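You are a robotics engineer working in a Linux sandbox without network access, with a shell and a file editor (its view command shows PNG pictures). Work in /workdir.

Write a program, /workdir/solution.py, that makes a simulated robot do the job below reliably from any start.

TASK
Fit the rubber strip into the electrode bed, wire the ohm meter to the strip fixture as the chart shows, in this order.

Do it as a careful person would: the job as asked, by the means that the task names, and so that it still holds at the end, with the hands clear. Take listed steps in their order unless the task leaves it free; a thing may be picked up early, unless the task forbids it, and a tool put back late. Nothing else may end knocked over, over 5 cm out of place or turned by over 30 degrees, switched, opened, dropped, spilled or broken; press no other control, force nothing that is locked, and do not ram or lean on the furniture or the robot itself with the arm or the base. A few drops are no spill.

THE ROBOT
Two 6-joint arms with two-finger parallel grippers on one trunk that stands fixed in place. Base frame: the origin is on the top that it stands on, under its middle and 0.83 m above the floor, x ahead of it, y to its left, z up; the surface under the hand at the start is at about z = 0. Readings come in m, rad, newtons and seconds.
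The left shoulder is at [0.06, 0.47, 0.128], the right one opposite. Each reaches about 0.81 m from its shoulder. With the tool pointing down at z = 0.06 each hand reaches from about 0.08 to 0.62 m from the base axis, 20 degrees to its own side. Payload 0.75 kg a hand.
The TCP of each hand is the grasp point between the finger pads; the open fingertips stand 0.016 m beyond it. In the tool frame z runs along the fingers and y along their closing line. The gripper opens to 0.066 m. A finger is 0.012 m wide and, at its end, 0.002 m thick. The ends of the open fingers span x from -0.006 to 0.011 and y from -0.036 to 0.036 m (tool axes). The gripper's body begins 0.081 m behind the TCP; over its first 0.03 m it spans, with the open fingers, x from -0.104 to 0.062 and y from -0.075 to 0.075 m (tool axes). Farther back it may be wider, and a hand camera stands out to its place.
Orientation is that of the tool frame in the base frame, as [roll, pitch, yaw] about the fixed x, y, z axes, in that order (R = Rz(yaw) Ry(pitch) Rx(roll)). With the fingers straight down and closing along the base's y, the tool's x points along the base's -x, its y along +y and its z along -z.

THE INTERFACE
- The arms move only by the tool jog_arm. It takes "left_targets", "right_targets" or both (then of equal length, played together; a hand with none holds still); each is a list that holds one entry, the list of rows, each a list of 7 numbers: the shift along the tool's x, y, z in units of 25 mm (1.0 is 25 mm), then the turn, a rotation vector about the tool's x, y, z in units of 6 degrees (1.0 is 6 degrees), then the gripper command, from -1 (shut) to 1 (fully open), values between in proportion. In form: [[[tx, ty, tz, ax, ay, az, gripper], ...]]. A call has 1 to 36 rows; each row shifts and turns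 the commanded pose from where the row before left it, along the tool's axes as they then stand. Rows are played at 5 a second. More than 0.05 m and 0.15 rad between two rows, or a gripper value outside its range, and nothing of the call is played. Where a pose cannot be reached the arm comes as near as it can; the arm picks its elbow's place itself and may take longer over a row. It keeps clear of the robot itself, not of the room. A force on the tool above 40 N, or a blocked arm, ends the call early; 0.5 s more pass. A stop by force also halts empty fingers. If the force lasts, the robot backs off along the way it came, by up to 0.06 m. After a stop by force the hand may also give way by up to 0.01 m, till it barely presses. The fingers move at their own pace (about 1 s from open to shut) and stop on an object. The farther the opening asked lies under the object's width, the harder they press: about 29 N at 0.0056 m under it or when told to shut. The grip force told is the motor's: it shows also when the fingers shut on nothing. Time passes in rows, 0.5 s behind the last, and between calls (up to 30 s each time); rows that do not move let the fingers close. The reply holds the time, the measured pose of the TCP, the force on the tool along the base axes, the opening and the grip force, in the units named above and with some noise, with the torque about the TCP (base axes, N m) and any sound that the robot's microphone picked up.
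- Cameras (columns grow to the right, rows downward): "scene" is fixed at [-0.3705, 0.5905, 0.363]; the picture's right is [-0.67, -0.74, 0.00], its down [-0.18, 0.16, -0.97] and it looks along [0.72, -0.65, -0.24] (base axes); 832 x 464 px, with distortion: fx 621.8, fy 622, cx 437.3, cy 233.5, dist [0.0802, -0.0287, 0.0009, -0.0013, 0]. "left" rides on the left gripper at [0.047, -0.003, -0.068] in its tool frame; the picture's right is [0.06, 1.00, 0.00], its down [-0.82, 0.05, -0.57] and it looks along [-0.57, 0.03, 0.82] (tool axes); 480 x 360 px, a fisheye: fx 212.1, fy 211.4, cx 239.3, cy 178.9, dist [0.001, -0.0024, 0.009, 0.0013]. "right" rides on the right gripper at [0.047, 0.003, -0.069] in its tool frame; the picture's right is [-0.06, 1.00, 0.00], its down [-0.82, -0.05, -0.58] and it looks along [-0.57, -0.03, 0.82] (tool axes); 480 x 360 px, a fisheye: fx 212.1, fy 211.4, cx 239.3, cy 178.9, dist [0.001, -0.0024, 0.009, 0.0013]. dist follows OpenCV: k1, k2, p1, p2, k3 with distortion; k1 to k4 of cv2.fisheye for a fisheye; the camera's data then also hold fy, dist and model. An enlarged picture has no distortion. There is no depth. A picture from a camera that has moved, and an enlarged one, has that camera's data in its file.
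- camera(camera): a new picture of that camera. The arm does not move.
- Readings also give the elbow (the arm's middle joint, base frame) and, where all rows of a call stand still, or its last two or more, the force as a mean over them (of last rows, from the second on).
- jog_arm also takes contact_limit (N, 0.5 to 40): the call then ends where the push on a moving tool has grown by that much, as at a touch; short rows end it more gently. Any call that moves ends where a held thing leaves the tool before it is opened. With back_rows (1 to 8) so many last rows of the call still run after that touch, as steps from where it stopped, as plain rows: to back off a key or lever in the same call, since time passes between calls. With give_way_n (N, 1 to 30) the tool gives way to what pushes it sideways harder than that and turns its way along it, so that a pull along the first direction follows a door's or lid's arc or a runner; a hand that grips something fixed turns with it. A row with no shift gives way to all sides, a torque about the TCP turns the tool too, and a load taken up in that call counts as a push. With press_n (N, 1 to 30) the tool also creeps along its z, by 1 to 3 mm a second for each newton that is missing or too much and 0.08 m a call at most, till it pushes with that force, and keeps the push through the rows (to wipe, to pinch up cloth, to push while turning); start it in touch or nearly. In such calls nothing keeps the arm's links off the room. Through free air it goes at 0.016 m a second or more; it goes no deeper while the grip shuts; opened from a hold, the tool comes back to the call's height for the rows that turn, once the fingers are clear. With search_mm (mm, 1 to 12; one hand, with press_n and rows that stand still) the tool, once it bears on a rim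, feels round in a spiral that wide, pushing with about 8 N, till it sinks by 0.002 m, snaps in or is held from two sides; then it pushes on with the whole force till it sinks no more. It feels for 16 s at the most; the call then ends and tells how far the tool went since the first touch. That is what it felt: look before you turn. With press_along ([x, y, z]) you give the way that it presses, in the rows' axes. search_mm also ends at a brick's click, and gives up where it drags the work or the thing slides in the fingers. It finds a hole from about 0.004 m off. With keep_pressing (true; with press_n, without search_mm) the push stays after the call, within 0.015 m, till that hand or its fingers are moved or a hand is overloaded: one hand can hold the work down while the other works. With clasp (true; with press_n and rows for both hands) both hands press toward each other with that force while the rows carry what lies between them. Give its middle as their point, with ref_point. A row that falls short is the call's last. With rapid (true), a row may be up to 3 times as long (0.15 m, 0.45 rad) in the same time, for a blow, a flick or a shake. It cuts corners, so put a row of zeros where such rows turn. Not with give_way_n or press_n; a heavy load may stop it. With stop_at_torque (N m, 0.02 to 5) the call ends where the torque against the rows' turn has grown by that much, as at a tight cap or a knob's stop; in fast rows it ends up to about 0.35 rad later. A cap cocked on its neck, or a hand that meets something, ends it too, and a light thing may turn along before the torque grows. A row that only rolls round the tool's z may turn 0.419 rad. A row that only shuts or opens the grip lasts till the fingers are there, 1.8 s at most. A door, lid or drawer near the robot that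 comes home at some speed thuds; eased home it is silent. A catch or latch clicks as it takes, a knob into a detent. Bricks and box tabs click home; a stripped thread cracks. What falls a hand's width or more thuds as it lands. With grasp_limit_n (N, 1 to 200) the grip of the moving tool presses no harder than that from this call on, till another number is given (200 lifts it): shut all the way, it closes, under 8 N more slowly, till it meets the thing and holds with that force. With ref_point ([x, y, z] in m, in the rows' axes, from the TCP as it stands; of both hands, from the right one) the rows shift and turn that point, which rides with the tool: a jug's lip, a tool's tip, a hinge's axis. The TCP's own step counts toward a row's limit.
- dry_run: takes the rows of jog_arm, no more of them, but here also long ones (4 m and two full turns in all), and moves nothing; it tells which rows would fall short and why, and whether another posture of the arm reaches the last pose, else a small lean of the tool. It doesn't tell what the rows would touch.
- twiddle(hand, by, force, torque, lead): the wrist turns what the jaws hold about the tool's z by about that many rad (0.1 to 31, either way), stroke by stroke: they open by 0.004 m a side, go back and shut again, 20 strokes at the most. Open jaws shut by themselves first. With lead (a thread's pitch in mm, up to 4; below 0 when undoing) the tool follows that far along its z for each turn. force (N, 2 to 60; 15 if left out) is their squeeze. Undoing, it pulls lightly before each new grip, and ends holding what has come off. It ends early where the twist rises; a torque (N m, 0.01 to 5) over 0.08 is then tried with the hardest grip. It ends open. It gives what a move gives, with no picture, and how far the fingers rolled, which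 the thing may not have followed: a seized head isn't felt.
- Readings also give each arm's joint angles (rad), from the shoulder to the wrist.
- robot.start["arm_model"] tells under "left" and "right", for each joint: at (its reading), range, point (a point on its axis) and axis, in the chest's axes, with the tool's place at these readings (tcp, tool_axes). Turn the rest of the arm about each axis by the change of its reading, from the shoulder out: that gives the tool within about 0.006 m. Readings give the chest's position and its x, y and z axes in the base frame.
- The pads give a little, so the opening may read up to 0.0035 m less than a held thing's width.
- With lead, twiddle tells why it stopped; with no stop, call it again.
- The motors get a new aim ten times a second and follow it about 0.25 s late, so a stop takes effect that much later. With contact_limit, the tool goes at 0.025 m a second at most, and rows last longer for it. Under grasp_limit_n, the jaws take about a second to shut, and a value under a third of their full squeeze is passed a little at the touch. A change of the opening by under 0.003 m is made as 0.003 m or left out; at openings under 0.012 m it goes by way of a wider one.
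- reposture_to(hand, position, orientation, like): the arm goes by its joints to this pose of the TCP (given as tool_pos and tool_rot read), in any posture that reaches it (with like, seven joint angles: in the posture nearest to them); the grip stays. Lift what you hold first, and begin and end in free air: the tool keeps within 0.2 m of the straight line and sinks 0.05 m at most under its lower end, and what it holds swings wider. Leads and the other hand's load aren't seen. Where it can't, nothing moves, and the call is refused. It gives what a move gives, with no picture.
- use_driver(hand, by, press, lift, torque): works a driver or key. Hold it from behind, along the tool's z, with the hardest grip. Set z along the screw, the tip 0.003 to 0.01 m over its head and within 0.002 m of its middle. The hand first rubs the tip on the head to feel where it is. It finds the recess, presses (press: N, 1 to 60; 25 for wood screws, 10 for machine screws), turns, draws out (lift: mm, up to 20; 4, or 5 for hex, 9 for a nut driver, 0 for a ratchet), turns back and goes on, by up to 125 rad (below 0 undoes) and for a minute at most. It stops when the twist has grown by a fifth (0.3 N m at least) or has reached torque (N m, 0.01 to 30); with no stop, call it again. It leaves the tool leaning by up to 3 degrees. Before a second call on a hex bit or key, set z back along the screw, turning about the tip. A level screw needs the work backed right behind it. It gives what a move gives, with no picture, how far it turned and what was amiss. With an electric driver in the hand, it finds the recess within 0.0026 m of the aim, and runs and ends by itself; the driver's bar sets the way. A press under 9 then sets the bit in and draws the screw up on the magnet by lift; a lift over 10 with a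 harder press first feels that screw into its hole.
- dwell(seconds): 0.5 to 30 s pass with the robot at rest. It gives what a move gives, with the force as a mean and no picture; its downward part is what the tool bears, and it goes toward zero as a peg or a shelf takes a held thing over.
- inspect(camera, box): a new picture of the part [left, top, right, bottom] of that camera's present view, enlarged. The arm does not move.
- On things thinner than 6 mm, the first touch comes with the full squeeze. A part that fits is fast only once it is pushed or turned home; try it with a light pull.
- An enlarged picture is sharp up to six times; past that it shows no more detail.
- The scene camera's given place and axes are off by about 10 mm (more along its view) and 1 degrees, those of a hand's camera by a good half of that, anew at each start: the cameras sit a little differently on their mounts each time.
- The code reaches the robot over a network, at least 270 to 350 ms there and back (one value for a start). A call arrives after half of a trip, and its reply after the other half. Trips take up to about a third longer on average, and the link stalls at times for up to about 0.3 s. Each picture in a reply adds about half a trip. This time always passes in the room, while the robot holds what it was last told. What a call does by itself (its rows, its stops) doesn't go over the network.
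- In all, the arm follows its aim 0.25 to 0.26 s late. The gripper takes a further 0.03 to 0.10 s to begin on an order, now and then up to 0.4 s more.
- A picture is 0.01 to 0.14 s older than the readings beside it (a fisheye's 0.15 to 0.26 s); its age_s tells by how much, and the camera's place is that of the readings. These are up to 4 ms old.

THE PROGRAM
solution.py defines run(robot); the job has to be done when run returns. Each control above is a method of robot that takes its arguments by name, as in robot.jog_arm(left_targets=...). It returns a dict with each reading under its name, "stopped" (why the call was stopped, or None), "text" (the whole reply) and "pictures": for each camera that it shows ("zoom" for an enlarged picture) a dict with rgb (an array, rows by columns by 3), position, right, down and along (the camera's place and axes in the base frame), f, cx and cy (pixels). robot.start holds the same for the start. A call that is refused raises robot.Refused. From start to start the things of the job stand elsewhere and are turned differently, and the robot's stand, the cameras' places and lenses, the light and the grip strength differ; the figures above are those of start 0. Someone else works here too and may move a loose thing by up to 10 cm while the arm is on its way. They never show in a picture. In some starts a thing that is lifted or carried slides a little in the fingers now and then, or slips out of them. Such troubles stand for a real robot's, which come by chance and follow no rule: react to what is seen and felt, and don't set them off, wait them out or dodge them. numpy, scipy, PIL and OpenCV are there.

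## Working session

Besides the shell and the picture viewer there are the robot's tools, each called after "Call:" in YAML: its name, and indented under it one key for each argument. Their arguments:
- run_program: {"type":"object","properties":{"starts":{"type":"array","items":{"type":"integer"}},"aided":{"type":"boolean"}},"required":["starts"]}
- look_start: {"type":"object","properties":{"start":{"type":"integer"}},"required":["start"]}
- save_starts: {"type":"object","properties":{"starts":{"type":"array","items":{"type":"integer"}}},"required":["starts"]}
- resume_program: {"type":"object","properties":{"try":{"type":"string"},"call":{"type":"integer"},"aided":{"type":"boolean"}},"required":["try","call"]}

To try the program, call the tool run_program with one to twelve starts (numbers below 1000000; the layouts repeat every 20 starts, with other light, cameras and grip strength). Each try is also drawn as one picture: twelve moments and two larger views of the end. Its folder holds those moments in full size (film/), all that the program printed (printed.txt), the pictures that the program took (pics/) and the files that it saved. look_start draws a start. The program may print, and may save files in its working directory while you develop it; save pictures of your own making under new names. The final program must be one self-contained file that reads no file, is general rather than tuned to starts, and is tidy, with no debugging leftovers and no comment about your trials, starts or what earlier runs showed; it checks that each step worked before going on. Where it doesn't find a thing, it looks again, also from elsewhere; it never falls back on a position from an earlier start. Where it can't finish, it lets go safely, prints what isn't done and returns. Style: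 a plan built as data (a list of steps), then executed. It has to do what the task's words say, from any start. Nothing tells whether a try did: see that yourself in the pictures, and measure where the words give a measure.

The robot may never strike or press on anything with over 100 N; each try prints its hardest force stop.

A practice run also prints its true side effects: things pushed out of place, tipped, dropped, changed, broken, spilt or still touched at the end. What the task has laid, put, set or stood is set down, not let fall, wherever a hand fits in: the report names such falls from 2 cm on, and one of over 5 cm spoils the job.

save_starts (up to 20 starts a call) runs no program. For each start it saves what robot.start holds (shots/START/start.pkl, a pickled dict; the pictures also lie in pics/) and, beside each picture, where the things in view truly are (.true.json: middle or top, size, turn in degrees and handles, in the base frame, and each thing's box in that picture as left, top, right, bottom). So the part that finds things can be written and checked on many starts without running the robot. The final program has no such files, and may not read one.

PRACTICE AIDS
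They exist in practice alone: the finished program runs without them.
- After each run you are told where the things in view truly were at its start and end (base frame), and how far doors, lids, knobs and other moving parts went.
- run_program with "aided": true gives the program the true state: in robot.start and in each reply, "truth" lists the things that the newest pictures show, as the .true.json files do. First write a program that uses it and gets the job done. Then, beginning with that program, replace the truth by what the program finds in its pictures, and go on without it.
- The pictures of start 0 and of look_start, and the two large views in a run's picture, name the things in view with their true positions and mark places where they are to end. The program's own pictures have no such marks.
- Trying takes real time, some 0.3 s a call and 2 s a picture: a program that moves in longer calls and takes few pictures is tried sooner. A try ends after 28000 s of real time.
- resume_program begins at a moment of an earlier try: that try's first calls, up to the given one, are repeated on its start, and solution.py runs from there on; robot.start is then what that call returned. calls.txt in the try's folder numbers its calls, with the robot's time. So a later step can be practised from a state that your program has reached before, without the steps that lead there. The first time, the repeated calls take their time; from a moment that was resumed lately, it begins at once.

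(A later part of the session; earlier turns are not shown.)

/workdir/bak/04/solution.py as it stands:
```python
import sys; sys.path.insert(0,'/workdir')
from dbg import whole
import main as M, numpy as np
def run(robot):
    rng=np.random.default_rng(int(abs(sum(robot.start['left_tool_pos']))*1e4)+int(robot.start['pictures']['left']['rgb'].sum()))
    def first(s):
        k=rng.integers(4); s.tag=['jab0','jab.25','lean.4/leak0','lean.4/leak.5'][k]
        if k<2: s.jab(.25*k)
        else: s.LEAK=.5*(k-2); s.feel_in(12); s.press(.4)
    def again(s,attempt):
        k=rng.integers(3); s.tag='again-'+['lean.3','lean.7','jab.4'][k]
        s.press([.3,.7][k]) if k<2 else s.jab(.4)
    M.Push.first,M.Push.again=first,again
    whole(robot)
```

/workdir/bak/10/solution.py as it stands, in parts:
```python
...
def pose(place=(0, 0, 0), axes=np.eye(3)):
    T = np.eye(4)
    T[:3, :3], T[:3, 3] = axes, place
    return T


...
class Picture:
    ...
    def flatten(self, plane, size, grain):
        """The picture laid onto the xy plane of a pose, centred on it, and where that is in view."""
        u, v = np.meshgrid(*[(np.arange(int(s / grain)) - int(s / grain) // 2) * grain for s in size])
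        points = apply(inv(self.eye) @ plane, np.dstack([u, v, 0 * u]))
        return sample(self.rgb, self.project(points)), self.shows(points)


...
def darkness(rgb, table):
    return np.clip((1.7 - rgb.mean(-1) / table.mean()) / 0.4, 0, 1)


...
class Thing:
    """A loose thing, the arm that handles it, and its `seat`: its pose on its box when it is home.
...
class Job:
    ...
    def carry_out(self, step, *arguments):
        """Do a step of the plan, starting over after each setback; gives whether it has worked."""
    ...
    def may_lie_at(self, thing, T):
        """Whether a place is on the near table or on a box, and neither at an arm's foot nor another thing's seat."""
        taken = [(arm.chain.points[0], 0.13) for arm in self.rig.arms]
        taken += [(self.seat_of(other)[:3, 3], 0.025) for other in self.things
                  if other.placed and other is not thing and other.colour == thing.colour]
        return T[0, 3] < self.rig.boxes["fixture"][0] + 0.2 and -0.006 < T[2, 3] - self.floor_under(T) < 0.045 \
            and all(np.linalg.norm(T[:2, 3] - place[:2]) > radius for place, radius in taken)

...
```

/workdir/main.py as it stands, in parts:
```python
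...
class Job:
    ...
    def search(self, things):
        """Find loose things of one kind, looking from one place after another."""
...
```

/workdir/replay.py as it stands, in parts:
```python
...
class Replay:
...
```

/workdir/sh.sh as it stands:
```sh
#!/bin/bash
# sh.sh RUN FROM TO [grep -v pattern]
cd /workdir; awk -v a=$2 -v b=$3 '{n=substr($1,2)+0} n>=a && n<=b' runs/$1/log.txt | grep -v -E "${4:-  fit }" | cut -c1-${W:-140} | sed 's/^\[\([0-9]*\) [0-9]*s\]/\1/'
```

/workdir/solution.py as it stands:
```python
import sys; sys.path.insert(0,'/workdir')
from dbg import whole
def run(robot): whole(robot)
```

Call:
run_program:
  starts: [900,915,901,903,907,911]
  aided: true

```text
start 900: the program ran to its end; ended at 480 s after 288 calls; force stops 0; side effects: none; picture: runs/041_start900/film.png
truly, at the start (base frame, m): rubber strip middle [0.389, -0.297, 0.019], turned -96.0 degrees; electrode bed top [0.387, -0.06, 0.067], turned -90.0 degrees; blue lead middle [0.146, 0.066, 0.011]; blue plug middle [0.165, 0.304, 0.014], turned -5.0 degrees; blue plug middle [0.127, -0.172, 0.014], turned -5.0 degrees; red lead middle [0.178, 0.064, 0.011]; red plug middle [0.197, 0.302, 0.014], turned -5.0 degrees; red plug middle [0.159, -0.175, 0.014], turned -5.0 degrees; green lead middle [0.21, 0.061, 0.011]; green plug middle [0.228, 0.299, 0.014], turned -5.0 degrees; green plug middle [0.191, -0.177, 0.014], turned -5.0 degrees; black lead middle [0.242, 0.059, 0.011]; black plug middle [0.26, 0.297, 0.014], turned -5.0 degrees; black plug middle [0.223, -0.18, 0.014], turned -5.0 degrees; yellow lead middle [0.273, 0.056, 0.011]; yellow plug middle [0.292, 0.294, 0.014], turned -5.0 degrees
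truly, at the end (base frame, m): rubber strip middle [0.388, -0.059, 0.07], turned -90.0 degrees; electrode bed top [0.389, -0.06, 0.067], turned -90.0 degrees; blue lead middle [0.219, 0.031, 0.023]; blue plug middle [0.342, 0.128, 0.032], turned -90.0 degrees; blue plug middle [0.343, -0.059, 0.032], turned 90.0 degrees; red lead middle [0.223, 0.112, 0.02]; red plug middle [0.342, 0.224, 0.032], turned -90.0 degrees; red plug middle [0.343, 0.005, 0.032], turned 90.0 degrees; green lead middle [0.233, 0.019, 0.02]; green plug middle [0.342, 0.16, 0.032], turned -90.0 degrees; green plug middle [0.342, -0.123, 0.032], turned 90.0 degrees; black lead middle [0.227, 0.008, 0.02]; black plug middle [0.342, 0.096, 0.032], turned -90.0 degrees; black plug middle [0.343, -0.091, 0.032], turned 90.0 degrees; yellow lead middle [0.236, 0.058, 0.02]; yellow plug middle [0.342, 0.192, 0.032], turned -90.0 degrees
The strip is in its bed and all five leads are plugged in.

start 915: the program ran to its end; ended at 576 s after 336 calls; force stops 0; side effects: none; picture: runs/041_start915/film.png
truly, at the start (base frame, m): rubber strip middle [0.408, -0.249, 0.019], turned -63.0 degrees; electrode bed top [0.385, -0.056, 0.067], turned -89.0 degrees; blue lead middle [0.136, 0.047, 0.011]; blue plug middle [0.166, 0.284, 0.014], turned -7.0 degrees; blue plug middle [0.105, -0.19, 0.014], turned -7.0 degrees; red lead middle [0.167, 0.043, 0.011]; red plug middle [0.198, 0.28, 0.014], turned -7.0 degrees; red plug middle [0.137, -0.195, 0.014], turned -7.0 degrees; green lead middle [0.199, 0.038, 0.011]; green plug middle [0.23, 0.275, 0.014], turned -7.0 degrees; green plug middle [0.169, -0.199, 0.014], turned -7.0 degrees; black lead middle [0.231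, 0.034, 0.011]; black plug middle [0.261, 0.271, 0.014], turned -7.0 degrees; black plug middle [0.2, -0.203, 0.014], turned -7.0 degrees; yellow lead middle [0.263, 0.03, 0.011]; yellow plug middle [0.293, 0.267, 0.014], turned -7.0 degrees
truly, at the end (base frame, m): rubber strip middle [0.386, -0.056, 0.07], turned -89.0 degrees; electrode bed top [0.387, -0.055, 0.067], turned -89.0 degrees; blue lead middle [0.218, 0.033, 0.023]; blue plug middle [0.343, 0.127, 0.032], turned -89.0 degrees; blue plug middle [0.341, -0.056, 0.032], turned 91.0 degrees; red lead middle [0.221, 0.114, 0.02]; red plug middle [0.342, 0.223, 0.032], turned -89.0 degrees; red plug middle [0.34, 0.009, 0.032], turned 91.0 degrees; green lead middle [0.233, 0.019, 0.022]; green plug middle [0.342, 0.159, 0.032], turned -89.0 degrees; green plug middle [0.342, -0.119, 0.032], turned 90.0 degrees; black lead middle [0.22, 0.001, 0.018]; black plug middle [0.343, 0.095, 0.032], turned -90.0 degrees; black plug middle [0.341, -0.088, 0.032], turned 91.0 degrees; yellow lead middle [0.228, 0.068, 0.019]; yellow plug middle [0.342, 0.191, 0.032], turned -90.0 degrees
Setback: the black plug for the meter isn't where it was
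The strip is in its bed and all five leads are plugged in.

start 901: the program ran to its end; ended at 522 s after 309 calls; force stops 0; side effects: none; picture: runs/041_start901/film.png
truly, at the start (base frame, m): rubber strip middle [0.321, -0.347, 0.019], turned -102.0 degrees; electrode bed top [0.337, -0.11, 0.067], turned -90.0 degrees; blue lead middle [0.114, 0.076, 0.011]; blue plug middle [0.133, 0.315, 0.014], turned -5.0 degrees; blue plug middle [0.095, -0.162, 0.014], turned -5.0 degrees; red lead middle [0.146, 0.074, 0.011]; red plug middle [0.165, 0.312, 0.014], turned -5.0 degrees; red plug middle [0.127, -0.164, 0.014], turned -5.0 degrees; green lead middle [0.178, 0.071, 0.011]; green plug middle [0.197, 0.31, 0.014], turned -5.0 degrees; green plug middle [0.159, -0.167, 0.014], turned -5.0 degrees; black lead middle [0.21, 0.069, 0.011]; black plug middle [0.229, 0.307, 0.014], turned -5.0 degrees; black plug middle [0.191, -0.17, 0.014], turned -5.0 degrees; yellow lead middle [0.242, 0.066, 0.011]; yellow plug middle [0.261, 0.304, 0.014], turned -5.0 degrees
truly, at the end (base frame, m): rubber strip middle [0.339, -0.11, 0.07], turned -90.0 degrees; electrode bed top [0.338, -0.11, 0.067], turned -90.0 degrees; blue lead middle [0.168, -0.016, 0.019]; blue plug middle [0.29, 0.079, 0.032], turned -90.0 degrees; blue plug middle [0.292, -0.11, 0.032], turned 90.0 degrees; red lead middle [0.173, 0.063, 0.019]; red plug middle [0.291, 0.175, 0.032], turned -91.0 degrees; red plug middle [0.292, -0.046, 0.032], turned 90.0 degrees; green lead middle [0.185, -0.031, 0.018]; green plug middle [0.29, 0.111, 0.032], turned -91.0 degrees; green plug middle [0.292, -0.174, 0.032], turned 90.0 degrees; black lead middle [0.2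, -0.007, 0.017]; black plug middle [0.289, 0.047, 0.032], turned -91.0 degrees; black plug middle [0.292, -0.142, 0.032], turned 90.0 degrees; yellow lead middle [0.244, 0.03, 0.018]; yellow plug middle [0.291, 0.143, 0.032], turned -91.0 degrees
Setback: not right home: black plug for the meter
The strip is in its bed and all five leads are plugged in.

start 903: the program ran to its end; ended at 462 s after 270 calls; force stops 0; side effects: none; picture: runs/041_start903/film.png
truly, at the start (base frame, m): rubber strip middle [0.354, -0.198, 0.019], turned -76.0 degrees; electrode bed top [0.338, -0.012, 0.067], turned -90.0 degrees; blue lead middle [0.12, -0.01, 0.011]; blue plug middle [0.135, 0.229, 0.014], turned -4.0 degrees; blue plug middle [0.105, -0.248, 0.014], turned -4.0 degrees; red lead middle [0.152, -0.012, 0.011]; red plug middle [0.167, 0.227, 0.014], turned -4.0 degrees; red plug middle [0.137, -0.25, 0.014], turned -4.0 degrees; green lead middle [0.184, -0.014, 0.011]; green plug middle [0.199, 0.225, 0.014], turned -4.0 degrees; green plug middle [0.169, -0.253, 0.014], turned -4.0 degrees; black lead middle [0.216, -0.016, 0.011]; black plug middle [0.231, 0.223, 0.014], turned -4.0 degrees; black plug middle [0.201, -0.255, 0.014], turned -4.0 degrees; yellow lead middle [0.248, -0.018, 0.011]; yellow plug middle [0.263, 0.221, 0.014], turned -4.0 degrees
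truly, at the end (base frame, m): rubber strip middle [0.339, -0.011, 0.07], turned -89.0 degrees; electrode bed top [0.339, -0.012, 0.067], turned -90.0 degrees; blue lead middle [0.176, 0.075, 0.03]; blue plug middle [0.291, 0.178, 0.032], turned -90.0 degrees; blue plug middle [0.293, -0.012, 0.032], turned 90.0 degrees; red lead middle [0.174, 0.157, 0.023]; red plug middle [0.291, 0.274, 0.032], turned -90.0 degrees; red plug middle [0.293, 0.052, 0.032], turned 90.0 degrees; green lead middle [0.187, 0.066, 0.017]; green plug middle [0.292, 0.21, 0.032], turned -90.0 degrees; green plug middle [0.294, -0.076, 0.032], turned 90.0 degrees; black lead middle [0.171, 0.053, 0.021]; black plug middle [0.292, 0.146, 0.032], turned -90.0 degrees; black plug middle [0.293, -0.044, 0.032], turned 90.0 degrees; yellow lead middle [0.211, 0.083, 0.019]; yellow plug middle [0.292, 0.242, 0.032], turned -90.0 degrees
The strip is in its bed and all five leads are plugged in.

start 907: the program ran to its end; ended at 513 s after 285 calls; force stops 0; side effects: none; picture: runs/041_start907/film.png
truly, at the start (base frame, m): rubber strip middle [0.376, -0.401, 0.019], turned -117.0 degrees; electrode bed top [0.386, -0.157, 0.067], turned -89.0 degrees; blue lead middle [0.173, 0.038, 0.011]; blue plug middle [0.162, 0.277, 0.014], turned 3.0 degrees; blue plug middle [0.183, -0.201, 0.014], turned 3.0 degrees; red lead middle [0.204, 0.039, 0.011]; red plug middle [0.194, 0.278, 0.014], turned 3.0 degrees; red plug middle [0.215, -0.199, 0.014], turned 3.0 degrees; green lead middle [0.236, 0.041, 0.011]; green plug middle [0.226, 0.28, 0.014], turned 3.0 degrees; green plug middle [0.247, -0.198, 0.014], turned 3.0 degrees; black lead middle [0.268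, 0.042, 0.011]; black plug middle [0.258, 0.281, 0.014], turned 3.0 degrees; black plug middle [0.279, -0.197, 0.014], turned 3.0 degrees; yellow lead middle [0.3, 0.044, 0.011]; yellow plug middle [0.29, 0.282, 0.014], turned 3.0 degrees
truly, at the end (base frame, m): rubber strip middle [0.39, -0.156, 0.07], turned -90.0 degrees; electrode bed top [0.39, -0.155, 0.067], turned -91.0 degrees; blue lead middle [0.219, -0.065, 0.021]; blue plug middle [0.341, 0.028, 0.032], turned -90.0 degrees; blue plug middle [0.344, -0.155, 0.032], turned 89.0 degrees; red lead middle [0.23, -0.01, 0.02]; red plug middle [0.341, 0.124, 0.032], turned -90.0 degrees; red plug middle [0.344, -0.091, 0.032], turned 89.0 degrees; green lead middle [0.246, -0.067, 0.018]; green plug middle [0.341, 0.06, 0.032], turned -90.0 degrees; green plug middle [0.343, -0.219, 0.032], turned 89.0 degrees; black lead middle [0.26, -0.043, 0.019]; black plug middle [0.341, -0.004, 0.032], turned -91.0 degrees; black plug middle [0.343, -0.187, 0.032], turned 89.0 degrees; yellow lead middle [0.289, -0.023, 0.018]; yellow plug middle [0.341, 0.092, 0.032], turned -90.0 degrees
The strip is in its bed and all five leads are plugged in.

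start 911: the program ran to its end; ended at 475 s after 275 calls; force stops 0; side effects: none; picture: runs/041_start911/film.png
truly, at the start (base frame, m): rubber strip middle [0.329, -0.271, 0.019], turned -100.0 degrees; electrode bed top [0.337, -0.06, 0.067], turned -90.0 degrees; blue lead middle [0.101, -0.031, 0.011]; blue plug middle [0.111, 0.208, 0.014], turned -2.0 degrees; blue plug middle [0.09, -0.27, 0.014], turned -3.0 degrees; red lead middle [0.132, -0.032, 0.011]; red plug middle [0.143, 0.206, 0.014], turned -2.0 degrees; red plug middle [0.122, -0.271, 0.014], turned -3.0 degrees; green lead middle [0.164, -0.034, 0.011]; green plug middle [0.175, 0.205, 0.014], turned -2.0 degrees; green plug middle [0.154, -0.273, 0.014], turned -3.0 degrees; black lead middle [0.196, -0.035, 0.011]; black plug middle [0.207, 0.204, 0.014], turned -2.0 degrees; black plug middle [0.186, -0.274, 0.014], turned -3.0 degrees; yellow lead middle [0.228, -0.037, 0.011]; yellow plug middle [0.239, 0.202, 0.014], turned -2.0 degrees
truly, at the end (base frame, m): rubber strip middle [0.337, -0.059, 0.07], turned -90.0 degrees; electrode bed top [0.338, -0.06, 0.067], turned -90.0 degrees; blue lead middle [0.169, 0.031, 0.021]; blue plug middle [0.292, 0.128, 0.032], turned -90.0 degrees; blue plug middle [0.292, -0.06, 0.032], turned 90.0 degrees; red lead middle [0.173, 0.113, 0.021]; red plug middle [0.292, 0.224, 0.032], turned -90.0 degrees; red plug middle [0.292, 0.004, 0.032], turned 90.0 degrees; green lead middle [0.184, 0.021, 0.022]; green plug middle [0.292, 0.16, 0.032], turned -90.0 degrees; green plug middle [0.292, -0.124, 0.032], turned 90.0 degrees; black lead middle [0.175, 0.019, 0.018]; black plug middle [0.292, 0.096, 0.032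], turned -90.0 degrees; black plug middle [0.292, -0.092, 0.032], turned 90.0 degrees; yellow lead middle [0.182, 0.057, 0.019]; yellow plug middle [0.292, 0.192, 0.032], turned -90.0 degrees
The strip is in its bed and all five leads are plugged in.
```

```bash
cd /workdir; cp bak/10/solution.py solution.py; n=$(grep "PRINT Setback" runs/041_start915/log.txt | head -1 | sed 's/^\[\([0-9]*\).*/\1/'); echo $n; cat > t_915.py <<E
import sys; sys.path.insert(0,'/workdir')
import numpy as np, main as M, pickle
from replay import Replay, End
np.set_printoptions(precision=1,suppress=True,linewidth=200)
robot=Replay('041_start915',$n); job=M.Job(robot)
fit=M.Thing.fit
def tfit(s,picture,guesses,*a):
    f=fit(s,picture,guesses,*a)
    if robot.n==$n:
        g=fit(s,picture,guesses,0,0,a[2])
        print(len(guesses),'guesses',guesses[0][0][:3,3]*1000,'->',bool(f),g and (g.T[:3,3]*1000,round(g.share,2),g.count))
        if f:
            face,_=picture.flatten(f.T@M.pose(s.FACE[0]),s.FACE[1],.001); print('   dark',M.darkness(face,picture.table).mean(),'may lie',job.may_lie_at(s,f.T))
    return f
M.Thing.fit=tfit
try:
    for name,*step in M.PLAN: job.carry_out(*step)
except End: pass
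E
python3 t_915.py; m=$(grep "PRINT Setback" runs/041_start901/log.txt | head -1 | sed 's/^\[\([0-9]*\).*/\1/'); W=110 ./sh.sh 041_start901 $((m-32)) $((m+22)) "  fit |run_up|boxes|True -> True" | sed 's/ plug for the//g' | head -60
```

```text
116
3 guesses [262.  282.3  12.6] -> False (array([261.3, 278.5,  13.4]), np.float64(0.76), 93)
3 guesses [262.  282.3  12.6] -> False (array([261.3, 278.5,  13.4]), np.float64(0.76), 93)
3 guesses [263.5 285.3  12.6] -> False (array([261.3, 278.6,  13.4]), np.float64(0.76), 94)
3 guesses [263.5 285.3  12.6] -> False (array([261.3, 278.6,  13.3]), np.float64(0.76), 93)
Setback: the black plug for the meter isn't where it was
219 > aim_plugs red meter red fixture
229 > push red meter  -2.1  -0.1   0.0   0.2   0.1   0.1 J3 2.15 roll 0
230   F  0.0 goal  3.0   2.6  -0.0   0.1   0.1   0.2  -0.1 [-3.1  3.   1.1]  
231   F  3.0 goal  4.5   5.9  -0.1   0.2  -0.4  -0.2   0.5 [-3.2  1.8  0.5]  
232   JAB 33.0 F 14.0  19.8  -0.6  -1.2   0.3   0.4   0.0 [-6.7  5.1  4.7] snap 
233   END red meter jab fast True F 14 depth 19.7 from 5.9
233 > push red fixture  -1.6   0.8   0.2   0.1  -0.3   0.4 J3 1.66 roll 0
234   F  0.0 goal  3.0   2.9   0.4   0.1   0.3   0.1  -0.1 [-1.5 -5.  -1.4]  
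235   F  3.0 goal  4.5   5.2  -0.1  -0.2   0.1   0.1   0.3 [-3.8 -3.2 -1.5]  
236   JAB 33.0 F 14.0  19.7   0.4  -0.6   0.1   0.3  -0.4 [-5.1  0.   4.3] snap 
237   END red fixture jab fast True F 14 depth 19.7 from 5.2
237 > release red meter red fixture
240 > review left right
242   home? black meter fast True -> False  -3.7   0.0  -0.0   0.0   0.0   0.0 [[0.285, 0.
245   home? black meter fast True -> False  -3.6   0.0  -0.0   0.0   0.0   0.0 [[0.285, 0.
245 PRINT Setback: not right home: black meter
246 > advance_lead black meter
246 > grasp black meter
252 > pull black meter  14.0  -0.0   0.0   0.0   0.0   0.0 J3 1.62 roll 0
253   F  0.0 goal  9.0  14.0   0.6  -0.1   0.4  -0.2  -0.5 [  5.8 -12.3  -3.9]  
254   F  3.0 goal  9.0  14.0   0.7   0.2   0.2  -0.3  -0.1 [ 8.7 -8.4 -2.1]  
255   F  6.0 goal  9.0   8.3   0.4   0.1  -0.0   0.2   0.9 [ 4.7 -2.9  0. ]  
256   F  3.0 goal  3.3  -5.8  -3.3  -1.0  -0.0   0.4  -0.9 [ 1.8 -6.1 -1.5]  
257 > aim_plugs black meter
264 > push black meter  -2.8  -0.4   0.6   0.0   0.2  -0.2 J3 1.65 roll 0
265   F  0.0 goal  3.0   2.3  -0.5  -0.1  -0.4  -0.0  -0.1 [-2.4  6.4  1.4]  
266   F  3.0 goal  4.5   5.9   0.0   0.5  -0.4  -0.1   0.1 [-5.2  7.1  2.1]  
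267   JAB 33.0 F 14.0  19.3  -0.5  -1.0   0.3   0.2   0.4 [-4.6  1.   3.4] snap 
```

```bash
cd /workdir; grep -E "home\? black plug for the meter" runs/041_start901/log.txt | sed 's/ plug for the//g; s/   0.0//g; s/  -0.0//g' | cut -c1-120; n=$(grep -n "> push black plug for the meter" runs/041_start901/log.txt | head -1 | cut -d: -f1); awk -v n=$n 'NR>=n && NR<=n+40' runs/041_start901/log.txt | grep -v -E "  fit |run_up|home\?" | cut -c1-110 | sed 's/^\[\([0-9]*\) [0-9]*s\]/\1/; s/ plug for the//g' | head -34; grep -E "boxes" runs/041_start901/log.txt | cut -c1-100
```

```text
[157 250s]   home? black meter fast True -> True  -3.3 [[0.285, 0.048, 0.032]]
[209 341s]   home? black meter fast True -> True  -3.3 [[0.285, 0.048, 0.032]]
[242 398s]   home? black meter fast True -> False  -3.7 [[0.285, 0.048, 0.032]]
[245 402s]   home? black meter fast True -> False  -3.6 [[0.285, 0.048, 0.032]]
[273 454s]   home? black meter fast True -> True  -0.2 [[0.289, 0.047, 0.032]]
[306 514s]   home? black meter fast True -> True  -0.3 [[0.289, 0.047, 0.032]]
136 > push black meter  -3.6   0.2  -0.6  -0.2   0.2   0.1 J3 1.64 roll 0
137   F  0.0 goal  3.0   1.7  -1.1  -0.5  -0.2   0.2   0.2 [-1.9  5.7  0.4]  
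138   F  3.0 goal  4.5   1.7  -0.9  -0.5  -0.2   0.1   0.3 [-5.7  0.4  4.7]  
139   F  6.0 goal  4.5   1.7  -0.6  -0.6  -0.1   0.1   0.2 [-9.   3.8  2.3]  
140   F  9.0 goal  4.5   7.7   0.5   0.2   0.1  -0.4  -0.5 [-4.4 -3.6 -3.5]  
141   JAB 33.0 F 14.0  18.1  -1.3   0.2  -0.0   0.5  -0.1 [-5.3  1.5 -2.7]  
142   END black meter jab fast False F 14 depth 18.2 from 7.7
142 > pull black meter  14.0   0.0   0.0   0.0   0.0   0.0 J3 1.60 roll 0
143   F  0.0 goal  9.0  13.0   0.7   0.1   0.3  -0.2   0.1 [ 4.4 -7.9 -5.7]  
144   F  3.0 goal  8.0  13.0   0.5   0.3   0.2  -0.4   0.1 [ 7.  -8.7 -4.3]  
145   F  6.0 goal  8.0  13.0   0.3   0.4   0.1  -0.4  -0.0 [11.1 -8.5 -5.5]  
146   F  9.0 goal  8.0  12.6   0.2   0.4  -0.4  -0.3  -0.2 [15.1 -8.6 -5.1]  
147   F 12.0 goal  7.6  10.8   1.0   0.5   0.1  -0.0  -0.6 [14.1 -5.8 -3.9]  
147 > push black fixture  -0.5   2.1   0.3  -0.0  -0.1   0.1 J3 2.05 roll 0
148   F  0.0 goal  3.0   2.6   0.7  -0.2   0.0   0.0  -0.0 [-3.7 -3.3  4.4]  
149   F  3.0 goal  4.5   2.8   0.6  -0.9   0.0   0.5   0.1 [-6.9 -4.1  5.2]  
150   F  6.0 goal  4.5   6.5   0.4  -0.0   0.4  -0.0   0.1 [-5.5  2.5 -0.4]  
151   JAB 33.0 F 14.0  19.5  -0.1  -0.0   0.1   0.3  -0.1 [-5.2 -2.6 -3.8] snap 
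152   END black fixture jab fast True F 14 depth 19.4 from 6.5
152 > release black meter black fixture
155 > review left right
158   boxes fixture [ 296.14 -115.06] -0.2 meter [296.28 107.2 ] -1.0
158 > advance_lead green meter green fixture
158 > grasp green meter green fixture
167 > aim_plugs green meter green fixture
176 > push green meter  -2.1   0.1   0.1   0.3   0.1   0.2 J3 1.90 roll 0
177   F  0.0 goal  3.0   2.2   0.3   0.2  -0.1   0.1   0.3 [-2.3  3.6  0.5]  
178   F  3.0 goal  4.5   5.3  -0.4  -0.0  -0.2   0.1  -0.2 [-5.3  2.8 -0.8]  
179   JAB 33.0 F 14.0  19.1  -0.0  -0.5   0.1   0.4   0.2 [-3.1 -2.4 -4.5] snap 
180   END green meter jab fast True F 14 depth 19.1 from 5.3
180 > push green fixture  -2.4   0.3   0.4   0.2   0.3   0.0 J3 2.14 roll 0
181   F  0.0 goal  3.0   2.0  -0.4   0.2   0.1   0.2  -0.1 [-2.3 -2.6  1.1]  
[51 93s]   boxes fixture [ 295.47 -114.44] -0.4 meter [297.28 105.76] -0.2
[118 183s]   boxes fixture [ 295.81 -114.88] -0.4 meter [297.27 105.73] -0.2
[158 250s]   boxes fixture [ 296.14 -115.06] -0.2 meter [296.28 107.2 ] -1.0
[210 341s]   boxes fixture [ 296.92 -115.37] 0.1 meter [296.83 107.15] -1.0
[274 454s]   boxes fixture [ 297.67 -115.54] -0.1 meter [297.99 106.64] -1.1
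[307 514s]   boxes fixture [ 297.79 -115.37] -0.2 meter [298.44 106.92] -1.1
```

```bash
cd /workdir
python3 - <<'E'
import glob,re,numpy as np
v=[];nofit=0
for f in glob.glob('runs/03[4-9]_*/log.txt')+glob.glob('runs/041_*/log.txt'):
    for l in open(f):
        m=re.search(r'home\? (\w+) plug for the (\w+) fast True -> (\w+)\s+(\S+)',l)
        if m:
            x=float(m[4]); v.append(x)
            if x<-1.0: print(f[5:17],m[1],m[2],m[3],x,end=' | ')
v=np.array(v); print(); print(len(v),np.percentile(v,[0.5,1,2,5,50,95,99]))
E
grep " 116 " runs/041_start915/fits/index.txt | head -3; f=$(grep " 116 " runs/041_start915/fits/index.txt | head -1 | cut -d' ' -f1); cp runs/041_start915/fits/$f v/a7.jpg
```

```text
035_start521 black fixture True -1.6 | 038_start541 black fixture True -1.4 | 035_start529 yellow meter True -3.0 | 041_start901 black meter True -3.3 | 041_start901 black meter True -3.3 | 041_start901 black meter False -3.7 | 041_start901 black meter False -3.6 | 
501 [-3.3 -1.6 -0.6 -0.3  0.4  0.9  1.1]
111_Plug.jpg 116 0.76 93
112_Plug.jpg 116 0.23 27
113_Plug.jpg 116 0.75 91
```

View /workdir/v/a7.jpg

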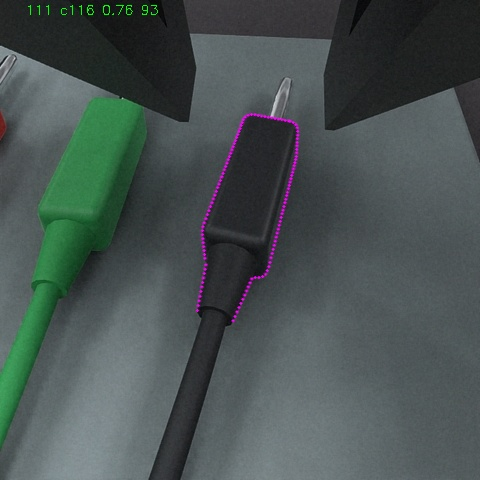

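```bash
cd /workdir && ls && wc -l p*.py main.py && md5sum main.py solution.py && grep -n "fast\b\|LEAST_SHARE\|least_step\|def review\|def draw_out\|def jab" p*.py
```

```text
__pycache__
ba0.py
bak
blk
blk2
build.sh
cal.py
cal2.py
cal3.py
chart
ck
ck_at.py
dark
dbg.py
dev.py
e1.py
ed.py
edge.py
exp.py
exp_stroke.py
faults.py
fing.py
fitsat.py
kin.py
lab.py
last.sh
lastpics.py
lock
main.py
mont.py
p1_geom.py
p2_vision.py
p3_shapes.py
p4_things.py
p5_chart.py
p6_arm.py
p7_job.py
pc.py
pics
plot.py
quiet
rec_tail.txt
relog.py
replay.py
runs
sh.sh
shots
solution.py
start0
t_703.py
t_915.py
t_bias.py
t_bias0.py
t_bias2.py
t_blk0.py
t_blk1.py
t_blk2.py
t_blk3.py
t_blk4.py
t_c.py
t_cal.py
t_chart0.py
t_chart1.py
t_chart2.py
t_dark0.py
t_dark1.py
t_dark2.py
t_dark3.py
t_dark4.py
t_dark5.py
t_dark6.py
t_dist.py
t_dk.py
t_drive.py
t_end.py
t_find.py
t_front.py
t_hand.py
t_k.py
t_k2.py
t_k3.py
t_k4.py
t_k5.py
t_mat.py
t_moved.py
t_nest.py
t_plug.py
t_push.py
t_reach.py
t_reach2.py
t_reach3.py
t_replay.py
t_rev.py
t_rev2.py
t_rev3.py
t_s711.py
t_slack.py
t_stiff.py
t_strip.py
t_strip2.py
t_strip3.py
t_unused.py
t_wide.py
v
which.txt
whole.py
x_chart.py
x_ck.py
x_dark.py
x_faults35.py
x_faults37.py
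x_rev.py
x_room.py
x_snap.py
x_strip.py
x_wide.py
   101 p1_geom.py
   173 p2_vision.py
   111 p3_shapes.py
   134 p4_things.py
    69 p5_chart.py
   331 p6_arm.py
   846 p7_job.py
     9 pc.py
     9 plot.py
  1765 main.py
  3548 total
d2f3cecc5417acfe5bafb14dd2d010ce  main.py
d2f3cecc5417acfe5bafb14dd2d010ce  solution.py
p7_job.py:19:    It is `placed` while it is at its seat, `fast` once it has been felt or heard to go in, and `home` once that
p7_job.py:26:        self.placed = self.fast = self.home = False
p7_job.py:44:    def fit(self, picture, guesses, least_share=0.65, least_count=25, least_step=2.0):
p7_job.py:48:            fit = fit_shape(picture, tone, self.shape, inv(picture.eye) @ expected, cov, least_step)
p7_job.py:58:            if fit := self.fit(picture, [(place, cov) for place in places], self.LEAST_SHARE, 80, 4.0):
p7_job.py:78:    WIDTH, HEIGHTS, LEAST_SHARE = 0.020, (0.019, 0.004, 0.067), 0.75
p7_job.py:103:    def review(self, picture, seat):
p7_job.py:111:    WIDTH, HEIGHTS, LEAST_SHARE = 0.012, (0.012,), 0.8
p7_job.py:159:    def review(self, picture, seat):
p7_job.py:165:        self.place, self.placed, self.fast = seat @ pose(-X * out), not empty, self.fast and not empty
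p7_job.py:166:        self.home = self.fast and out < 3.5 * MM
p7_job.py:208:    def jab(self):
p7_job.py:212:        self.plug.fast = self.rig.snaps > self.snaps
p7_job.py:284:                    thing.placed = thing.fast = True  # the next review tells whether it has fallen into the bed
p7_job.py:384:    def review(self, arms):
p7_job.py:402:            thing.fast = False
p7_job.py:667:        if not (strip.placed and strip.fast):
p7_job.py:672:            strip.placed = strip.fast = True
p7_job.py:752:        loose = [plug for plug in plugs if plug.placed and not plug.fast]
p7_job.py:808:            if not plug.fast:
p7_job.py:811:    def draw_out(self, plug):
p7_job.py:812:        """Take a plug that hasn't been heard to snap in back from its socket. If it withstands the pull, it is fast."""
p7_job.py:814:            plug.placed = plug.fast = not Push(self.rig, plug, plug.carried @ pose(X * 4 * MM), -1).creep(-2, 12)
```

```bash
cd /workdir && cat p1_geom.py p2*.py
```

```text
"""Fit the rubber strip into the electrode bed, then wire the ohm meter to the fixture as the chart shows.

The arms' readings are several degrees off, so each arm first calibrates itself on the two boxes. From
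then on every thing is placed by fitting its edges to pictures of the hand cameras.
"""
from collections import namedtuple
from copy import copy
from itertools import combinations, permutations, product

import cv2
import numpy as np
from scipy.optimize import linear_sum_assignment
from scipy.spatial.transform import Rotation

MM = 0.001
DEG = np.pi / 180
X, Y, Z = np.eye(3)


class Trouble(Exception):
    """A step did not work out."""


# ---------------------------------------------------------------- poses (4 x 4)

def turn(vector):
    return cv2.Rodrigues(np.asarray(vector, float))[0]


def turn_vector(matrix):
    return Rotation.from_matrix(matrix).as_rotvec()


def pose(place=(0, 0, 0), axes=np.eye(3)):
    T = np.eye(4)
    T[:3, :3], T[:3, 3] = axes, place
    return T


def squared(axes):
    u, _, v = np.linalg.svd(axes)
    return u @ v


def inv(T):
    return pose(-T[:3, :3].T @ T[:3, 3], T[:3, :3].T)


def apply(T, points):
    return np.asarray(points, float) @ T[:3, :3].T + T[:3, 3]


def step_pose(v):
    """The pose of a small step [shift, turn]."""
    return pose(v[:3], turn(v[3:]))


def step_between(A, B):
    D = inv(A) @ B
    return np.r_[D[:3, 3], turn_vector(D[:3, :3])]


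def level(place, yaw=0.0):
    return pose(place, turn(Z * yaw))


def yaw_of(T):
    return np.arctan2(T[1, 0], T[0, 0])


def wrap(angle, period=2 * np.pi):
    return (angle + period / 2) % period - period / 2


def apart(A, B):
    """The distance between two poses as seen from above."""
    return np.linalg.norm((A - B)[:2, 3])


def shifted(T, by):
    return pose(T[:3, 3] + by, T[:3, :3])


def raised(T, height):
    return shifted(T, Z * max(0.0, height - T[2, 3]))


def hand_pose(place, yaw=0.0, tilt=0.0, roll=0.0):
    """Fingers down and camera looking along yaw; tilt swings the fingers forward."""
    return pose(place, turn(Z * yaw) @ turn(X * roll) @ turn(-Y * tilt) @ np.diag([-1.0, 1.0, -1.0]))


def unit(v):
    return v / np.maximum(np.linalg.norm(v, axis=-1, keepdims=True), 1e-12)


def spread(shift_mm, turn_deg):
    """Covariance of a pose from its standard deviations."""
    return np.diag(np.r_[np.ones(3) * shift_mm * MM, np.ones(3) * turn_deg * DEG] ** 2)


# ---------------------------------------------------------------- pictures and edge fitting

class Picture:
    """A hand camera's picture.

    `eye` is the camera's calibrated pose, `veil` hides the fingers, `table` is the table's colour in this camera.
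    """

    def __init__(self, data):
        self.data = data
        self.rgb = data["rgb"].astype(np.float32)
        self.height, self.width = self.rgb.shape[:2]
        axes = np.array([data["right"], data["down"], data["along"]]).T
        self.read_eye = pose(data["position"], squared(axes))
        self.eye = self.read_eye
        self.joints = self.table = None
        self.veil = []

    def project(self, points):
        """Pixels of points given in the camera's frame."""
        d = self.data
        x, y, z = points[..., 0], points[..., 1], points[..., 2]
        if d.get("model") == "fisheye":
            r = np.hypot(x, y) + 1e-12
            t = np.arctan2(r, z)
            scale = t * np.polyval(np.r_[d["dist"][::-1], 1], t * t) / r
        else:
            scale = 1 / np.maximum(z, 1e-4)
        return np.stack([d["cx"] + d["f"] * x * scale, d["cy"] + d.get("fy", d["f"]) * y * scale], -1)

    def shows(self, points, margin=0.01):
        """Which points (camera frame) lie in the picture and clear of the fingers."""
        uv, rays = self.project(points), unit(points)
        inside = (uv > 2).all(-1) & (uv < [self.width - 3, self.height - 3]).all(-1) & (rays[..., 2] > 0.45)
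        for planes in self.veil:
            inside &= (rays @ planes.T).max(-1) > margin
        return inside

    def hiding(self, bodies):
        """The picture less what lies behind some convex bodies, each given by its corners."""
        rest = copy(self)
        for body in bodies:
            points = apply(inv(self.eye), body)
            hull = points[cv2.convexHull(np.float32(points[:, :2] / points[:, 2:]), returnPoints=False)[:, 0]]
            normals = unit(np.cross(hull, np.roll(hull, 1, 0)))
            rest.veil = [*rest.veil, -normals * np.sign(normals @ hull.mean(0))[:, None]]
        return rest

    def flatten(self, plane, size, grain):
        """The picture laid onto the xy plane of a pose, centred on it, and where that is in view."""
        u, v = np.meshgrid(*[(np.arange(int(s / grain)) - int(s / grain) // 2) * grain for s in size])
        points = apply(inv(self.eye) @ plane, np.dstack([u, v, 0 * u]))
        return sample(self.rgb, self.project(points)), self.shows(points)


def sample(image, uv):
    uv = np.asarray(uv, np.float32)
    return cv2.remap(image, uv[..., 0], uv[..., 1], cv2.INTER_LINEAR, borderMode=cv2.BORDER_REPLICATE)


def blur(image, sigma):
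    return cv2.GaussianBlur(image, (0, 0), sigma)


# An edge sample is a row [point, tangent, side, sign]: with sign 1 the picture's tone rises toward
# side, with -1 it falls, with 0 it may do either.

def line(a, b, side, sign, count, trim=0.1):
    a, b = np.asarray(a, float), np.asarray(b, float)
    points = a + np.linspace(trim, 1 - trim, count)[:, None] * (b - a)
    return np.c_[points, np.tile(np.r_[unit(b - a), side, sign], (count, 1))]


def ring(centre, radius, sign, count):
    """A circle round the x axis."""
    a = np.arange(count) * 2 * np.pi / count
    out = np.c_[0 * a, np.cos(a), np.sin(a)]
    return np.c_[centre + radius * out, np.cross(X, out), out, np.full(count, sign)]


def edge_pixels(picture, T, edges):
    """Where the samples fall in the picture, and their normals there."""
    points = apply(T, edges[:, :3])
    uv = picture.project(points)
    along = unit(picture.project(points + 1e-4 * edges[:, 3:6] @ T[:3, :3].T) - uv)
    side = picture.project(points + 1e-4 * edges[:, 6:9] @ T[:3, :3].T) - uv
    normal = along[:, ::-1] * [-1, 1]
    return uv, normal * np.sign((normal * side).sum(1))[:, None]


def edges_in_view(picture, shape, T):
    edges = shape(inv(T)[:3, 3])
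    return edges[picture.shows(apply(T, edges[:, :3]))]


def seek_edges(tone, uv, normal, sign, reach, least):
    """For each sample, the strongest step of tone along its normal: its offset, and whether there is one."""
    offsets = np.arange(-reach - 1.5, reach + 1.51, 0.5)
    across = uv[:, None] + normal[:, None] * offsets[:, None]
    along = (normal[:, ::-1] * [-1, 1])[:, None]
    profile = np.mean([sample(tone, across + k * along) for k in (-2, -1, 0, 1, 2)], 0)
    slope = profile[:, 2:] - profile[:, :-2]
    slope = np.where(sign[:, None] == 0, np.abs(slope), slope * sign[:, None])
    k = slope[:, 1:-1].argmax(1) + 1
    before, peak, after = (slope[np.arange(len(k)), k + j] for j in (-1, 0, 1))
    found = (peak > least) & (peak >= before) & (peak >= after)
    fine = 0.25 * (before - after) / np.minimum(before - 2 * peak + after, -1e-6)
    return offsets[k + 1] + np.clip(fine, -0.5, 0.5), found


def search_pose(picture, tone, shape, T, cov, cap=6.0):
    """The pose near T at which the shape's edges lie best on the picture's, from coarse to fine."""
    edges = edges_in_view(picture, shape, T)
    if len(edges) < 8:
        return T
    edges = edges[::1 + len(edges) // 200]
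    uv, normal = edge_pixels(picture, T, edges)
    random = np.random.default_rng(0)
    root = np.linalg.cholesky(cov)
    seeds, width = np.zeros((1, 6)), None
    for count, scale in ((5000, 1.0), (2500, 0.3), (1200, 0.1)):
        draws = seeds[random.integers(len(seeds), size=count)] + scale * random.normal(size=(count, 6))
        draws[:len(seeds)] = seeds
        steps = draws @ root.T
        points = edges[:, :3] @ Rotation.from_rotvec(steps[:, 3:]).as_matrix().transpose(0, 2, 1)
        moved = picture.project(apply(T, points + steps[:, None, :3]))
        width = width or np.median(np.abs(((moved - uv) * normal).sum(-1)))
        sigma = np.clip(0.3 * width * scale, 1.0, 8.0)
        soft = blur(tone, sigma)
        slope = (sample(soft, moved + normal * sigma / 2) - sample(soft, moved - normal * sigma / 2))
        slope = np.where(edges[:, 9] == 0, np.abs(slope), slope * edges[:, 9])
        score = np.tanh(slope / cap).mean(1) - 0.004 * (draws ** 2).sum(1)
        seeds = draws[np.argsort(-score)[:12]]
    return T @ step_pose(root @ seeds[0])


class Fit:
    """A shape's pose in the camera's frame, its covariance, and the share of its edges that were met."""

    def __init__(self, T, cov, share, count):
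        self.T, self.cov, self.share, self.count = T, cov, share, count


def best_of(fits):
    return max(fits, key=lambda fit: fit.share, default=None)


def fit_shape(picture, tone, shape, expected, cov, least=2.0):
    """Fit a shape, expected at a pose with that covariance, to the steps of tone in a picture."""
    T = search_pose(picture, tone, shape, expected, cov)
    tone, prior = blur(tone, 0.8), np.linalg.inv(cov)
    for reach in (6, 4, 3, 2, 2):
        edges = edges_in_view(picture, shape, T)
        if len(edges) < 8:
            return Fit(T, cov, 0.0, 0)
        uv, normal = edge_pixels(picture, T, edges)
        offset, found = seek_edges(tone, uv, normal, edges[:, 9], reach, least)
        target = uv + normal * offset[:, None]
        for _ in range(4):
            points = apply(T, edges[:, :3])
            uv = picture.project(points)
            miss = ((uv - target) * normal).sum(1)
            pull = np.stack([((picture.project(points + 1e-6 * a) - uv) * normal).sum(1) / 1e-6
                             for a in T[:3, :3].T], 1)
            rows = np.c_[pull, np.cross(edges[:, :3], pull)]
            weight = found / (1 + (miss / (0.35 * reach)) ** 2) / 1.2 ** 2
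            information = rows.T @ (rows * weight[:, None]) + prior
            gradient = rows.T @ (weight * miss) + prior @ step_between(expected, T)
            T = T @ step_pose(-np.linalg.solve(information, gradient))
    met = found & (np.abs(miss) < 1.3)
    return Fit(T, np.linalg.inv(information), met.mean(), int(met.sum()))
```

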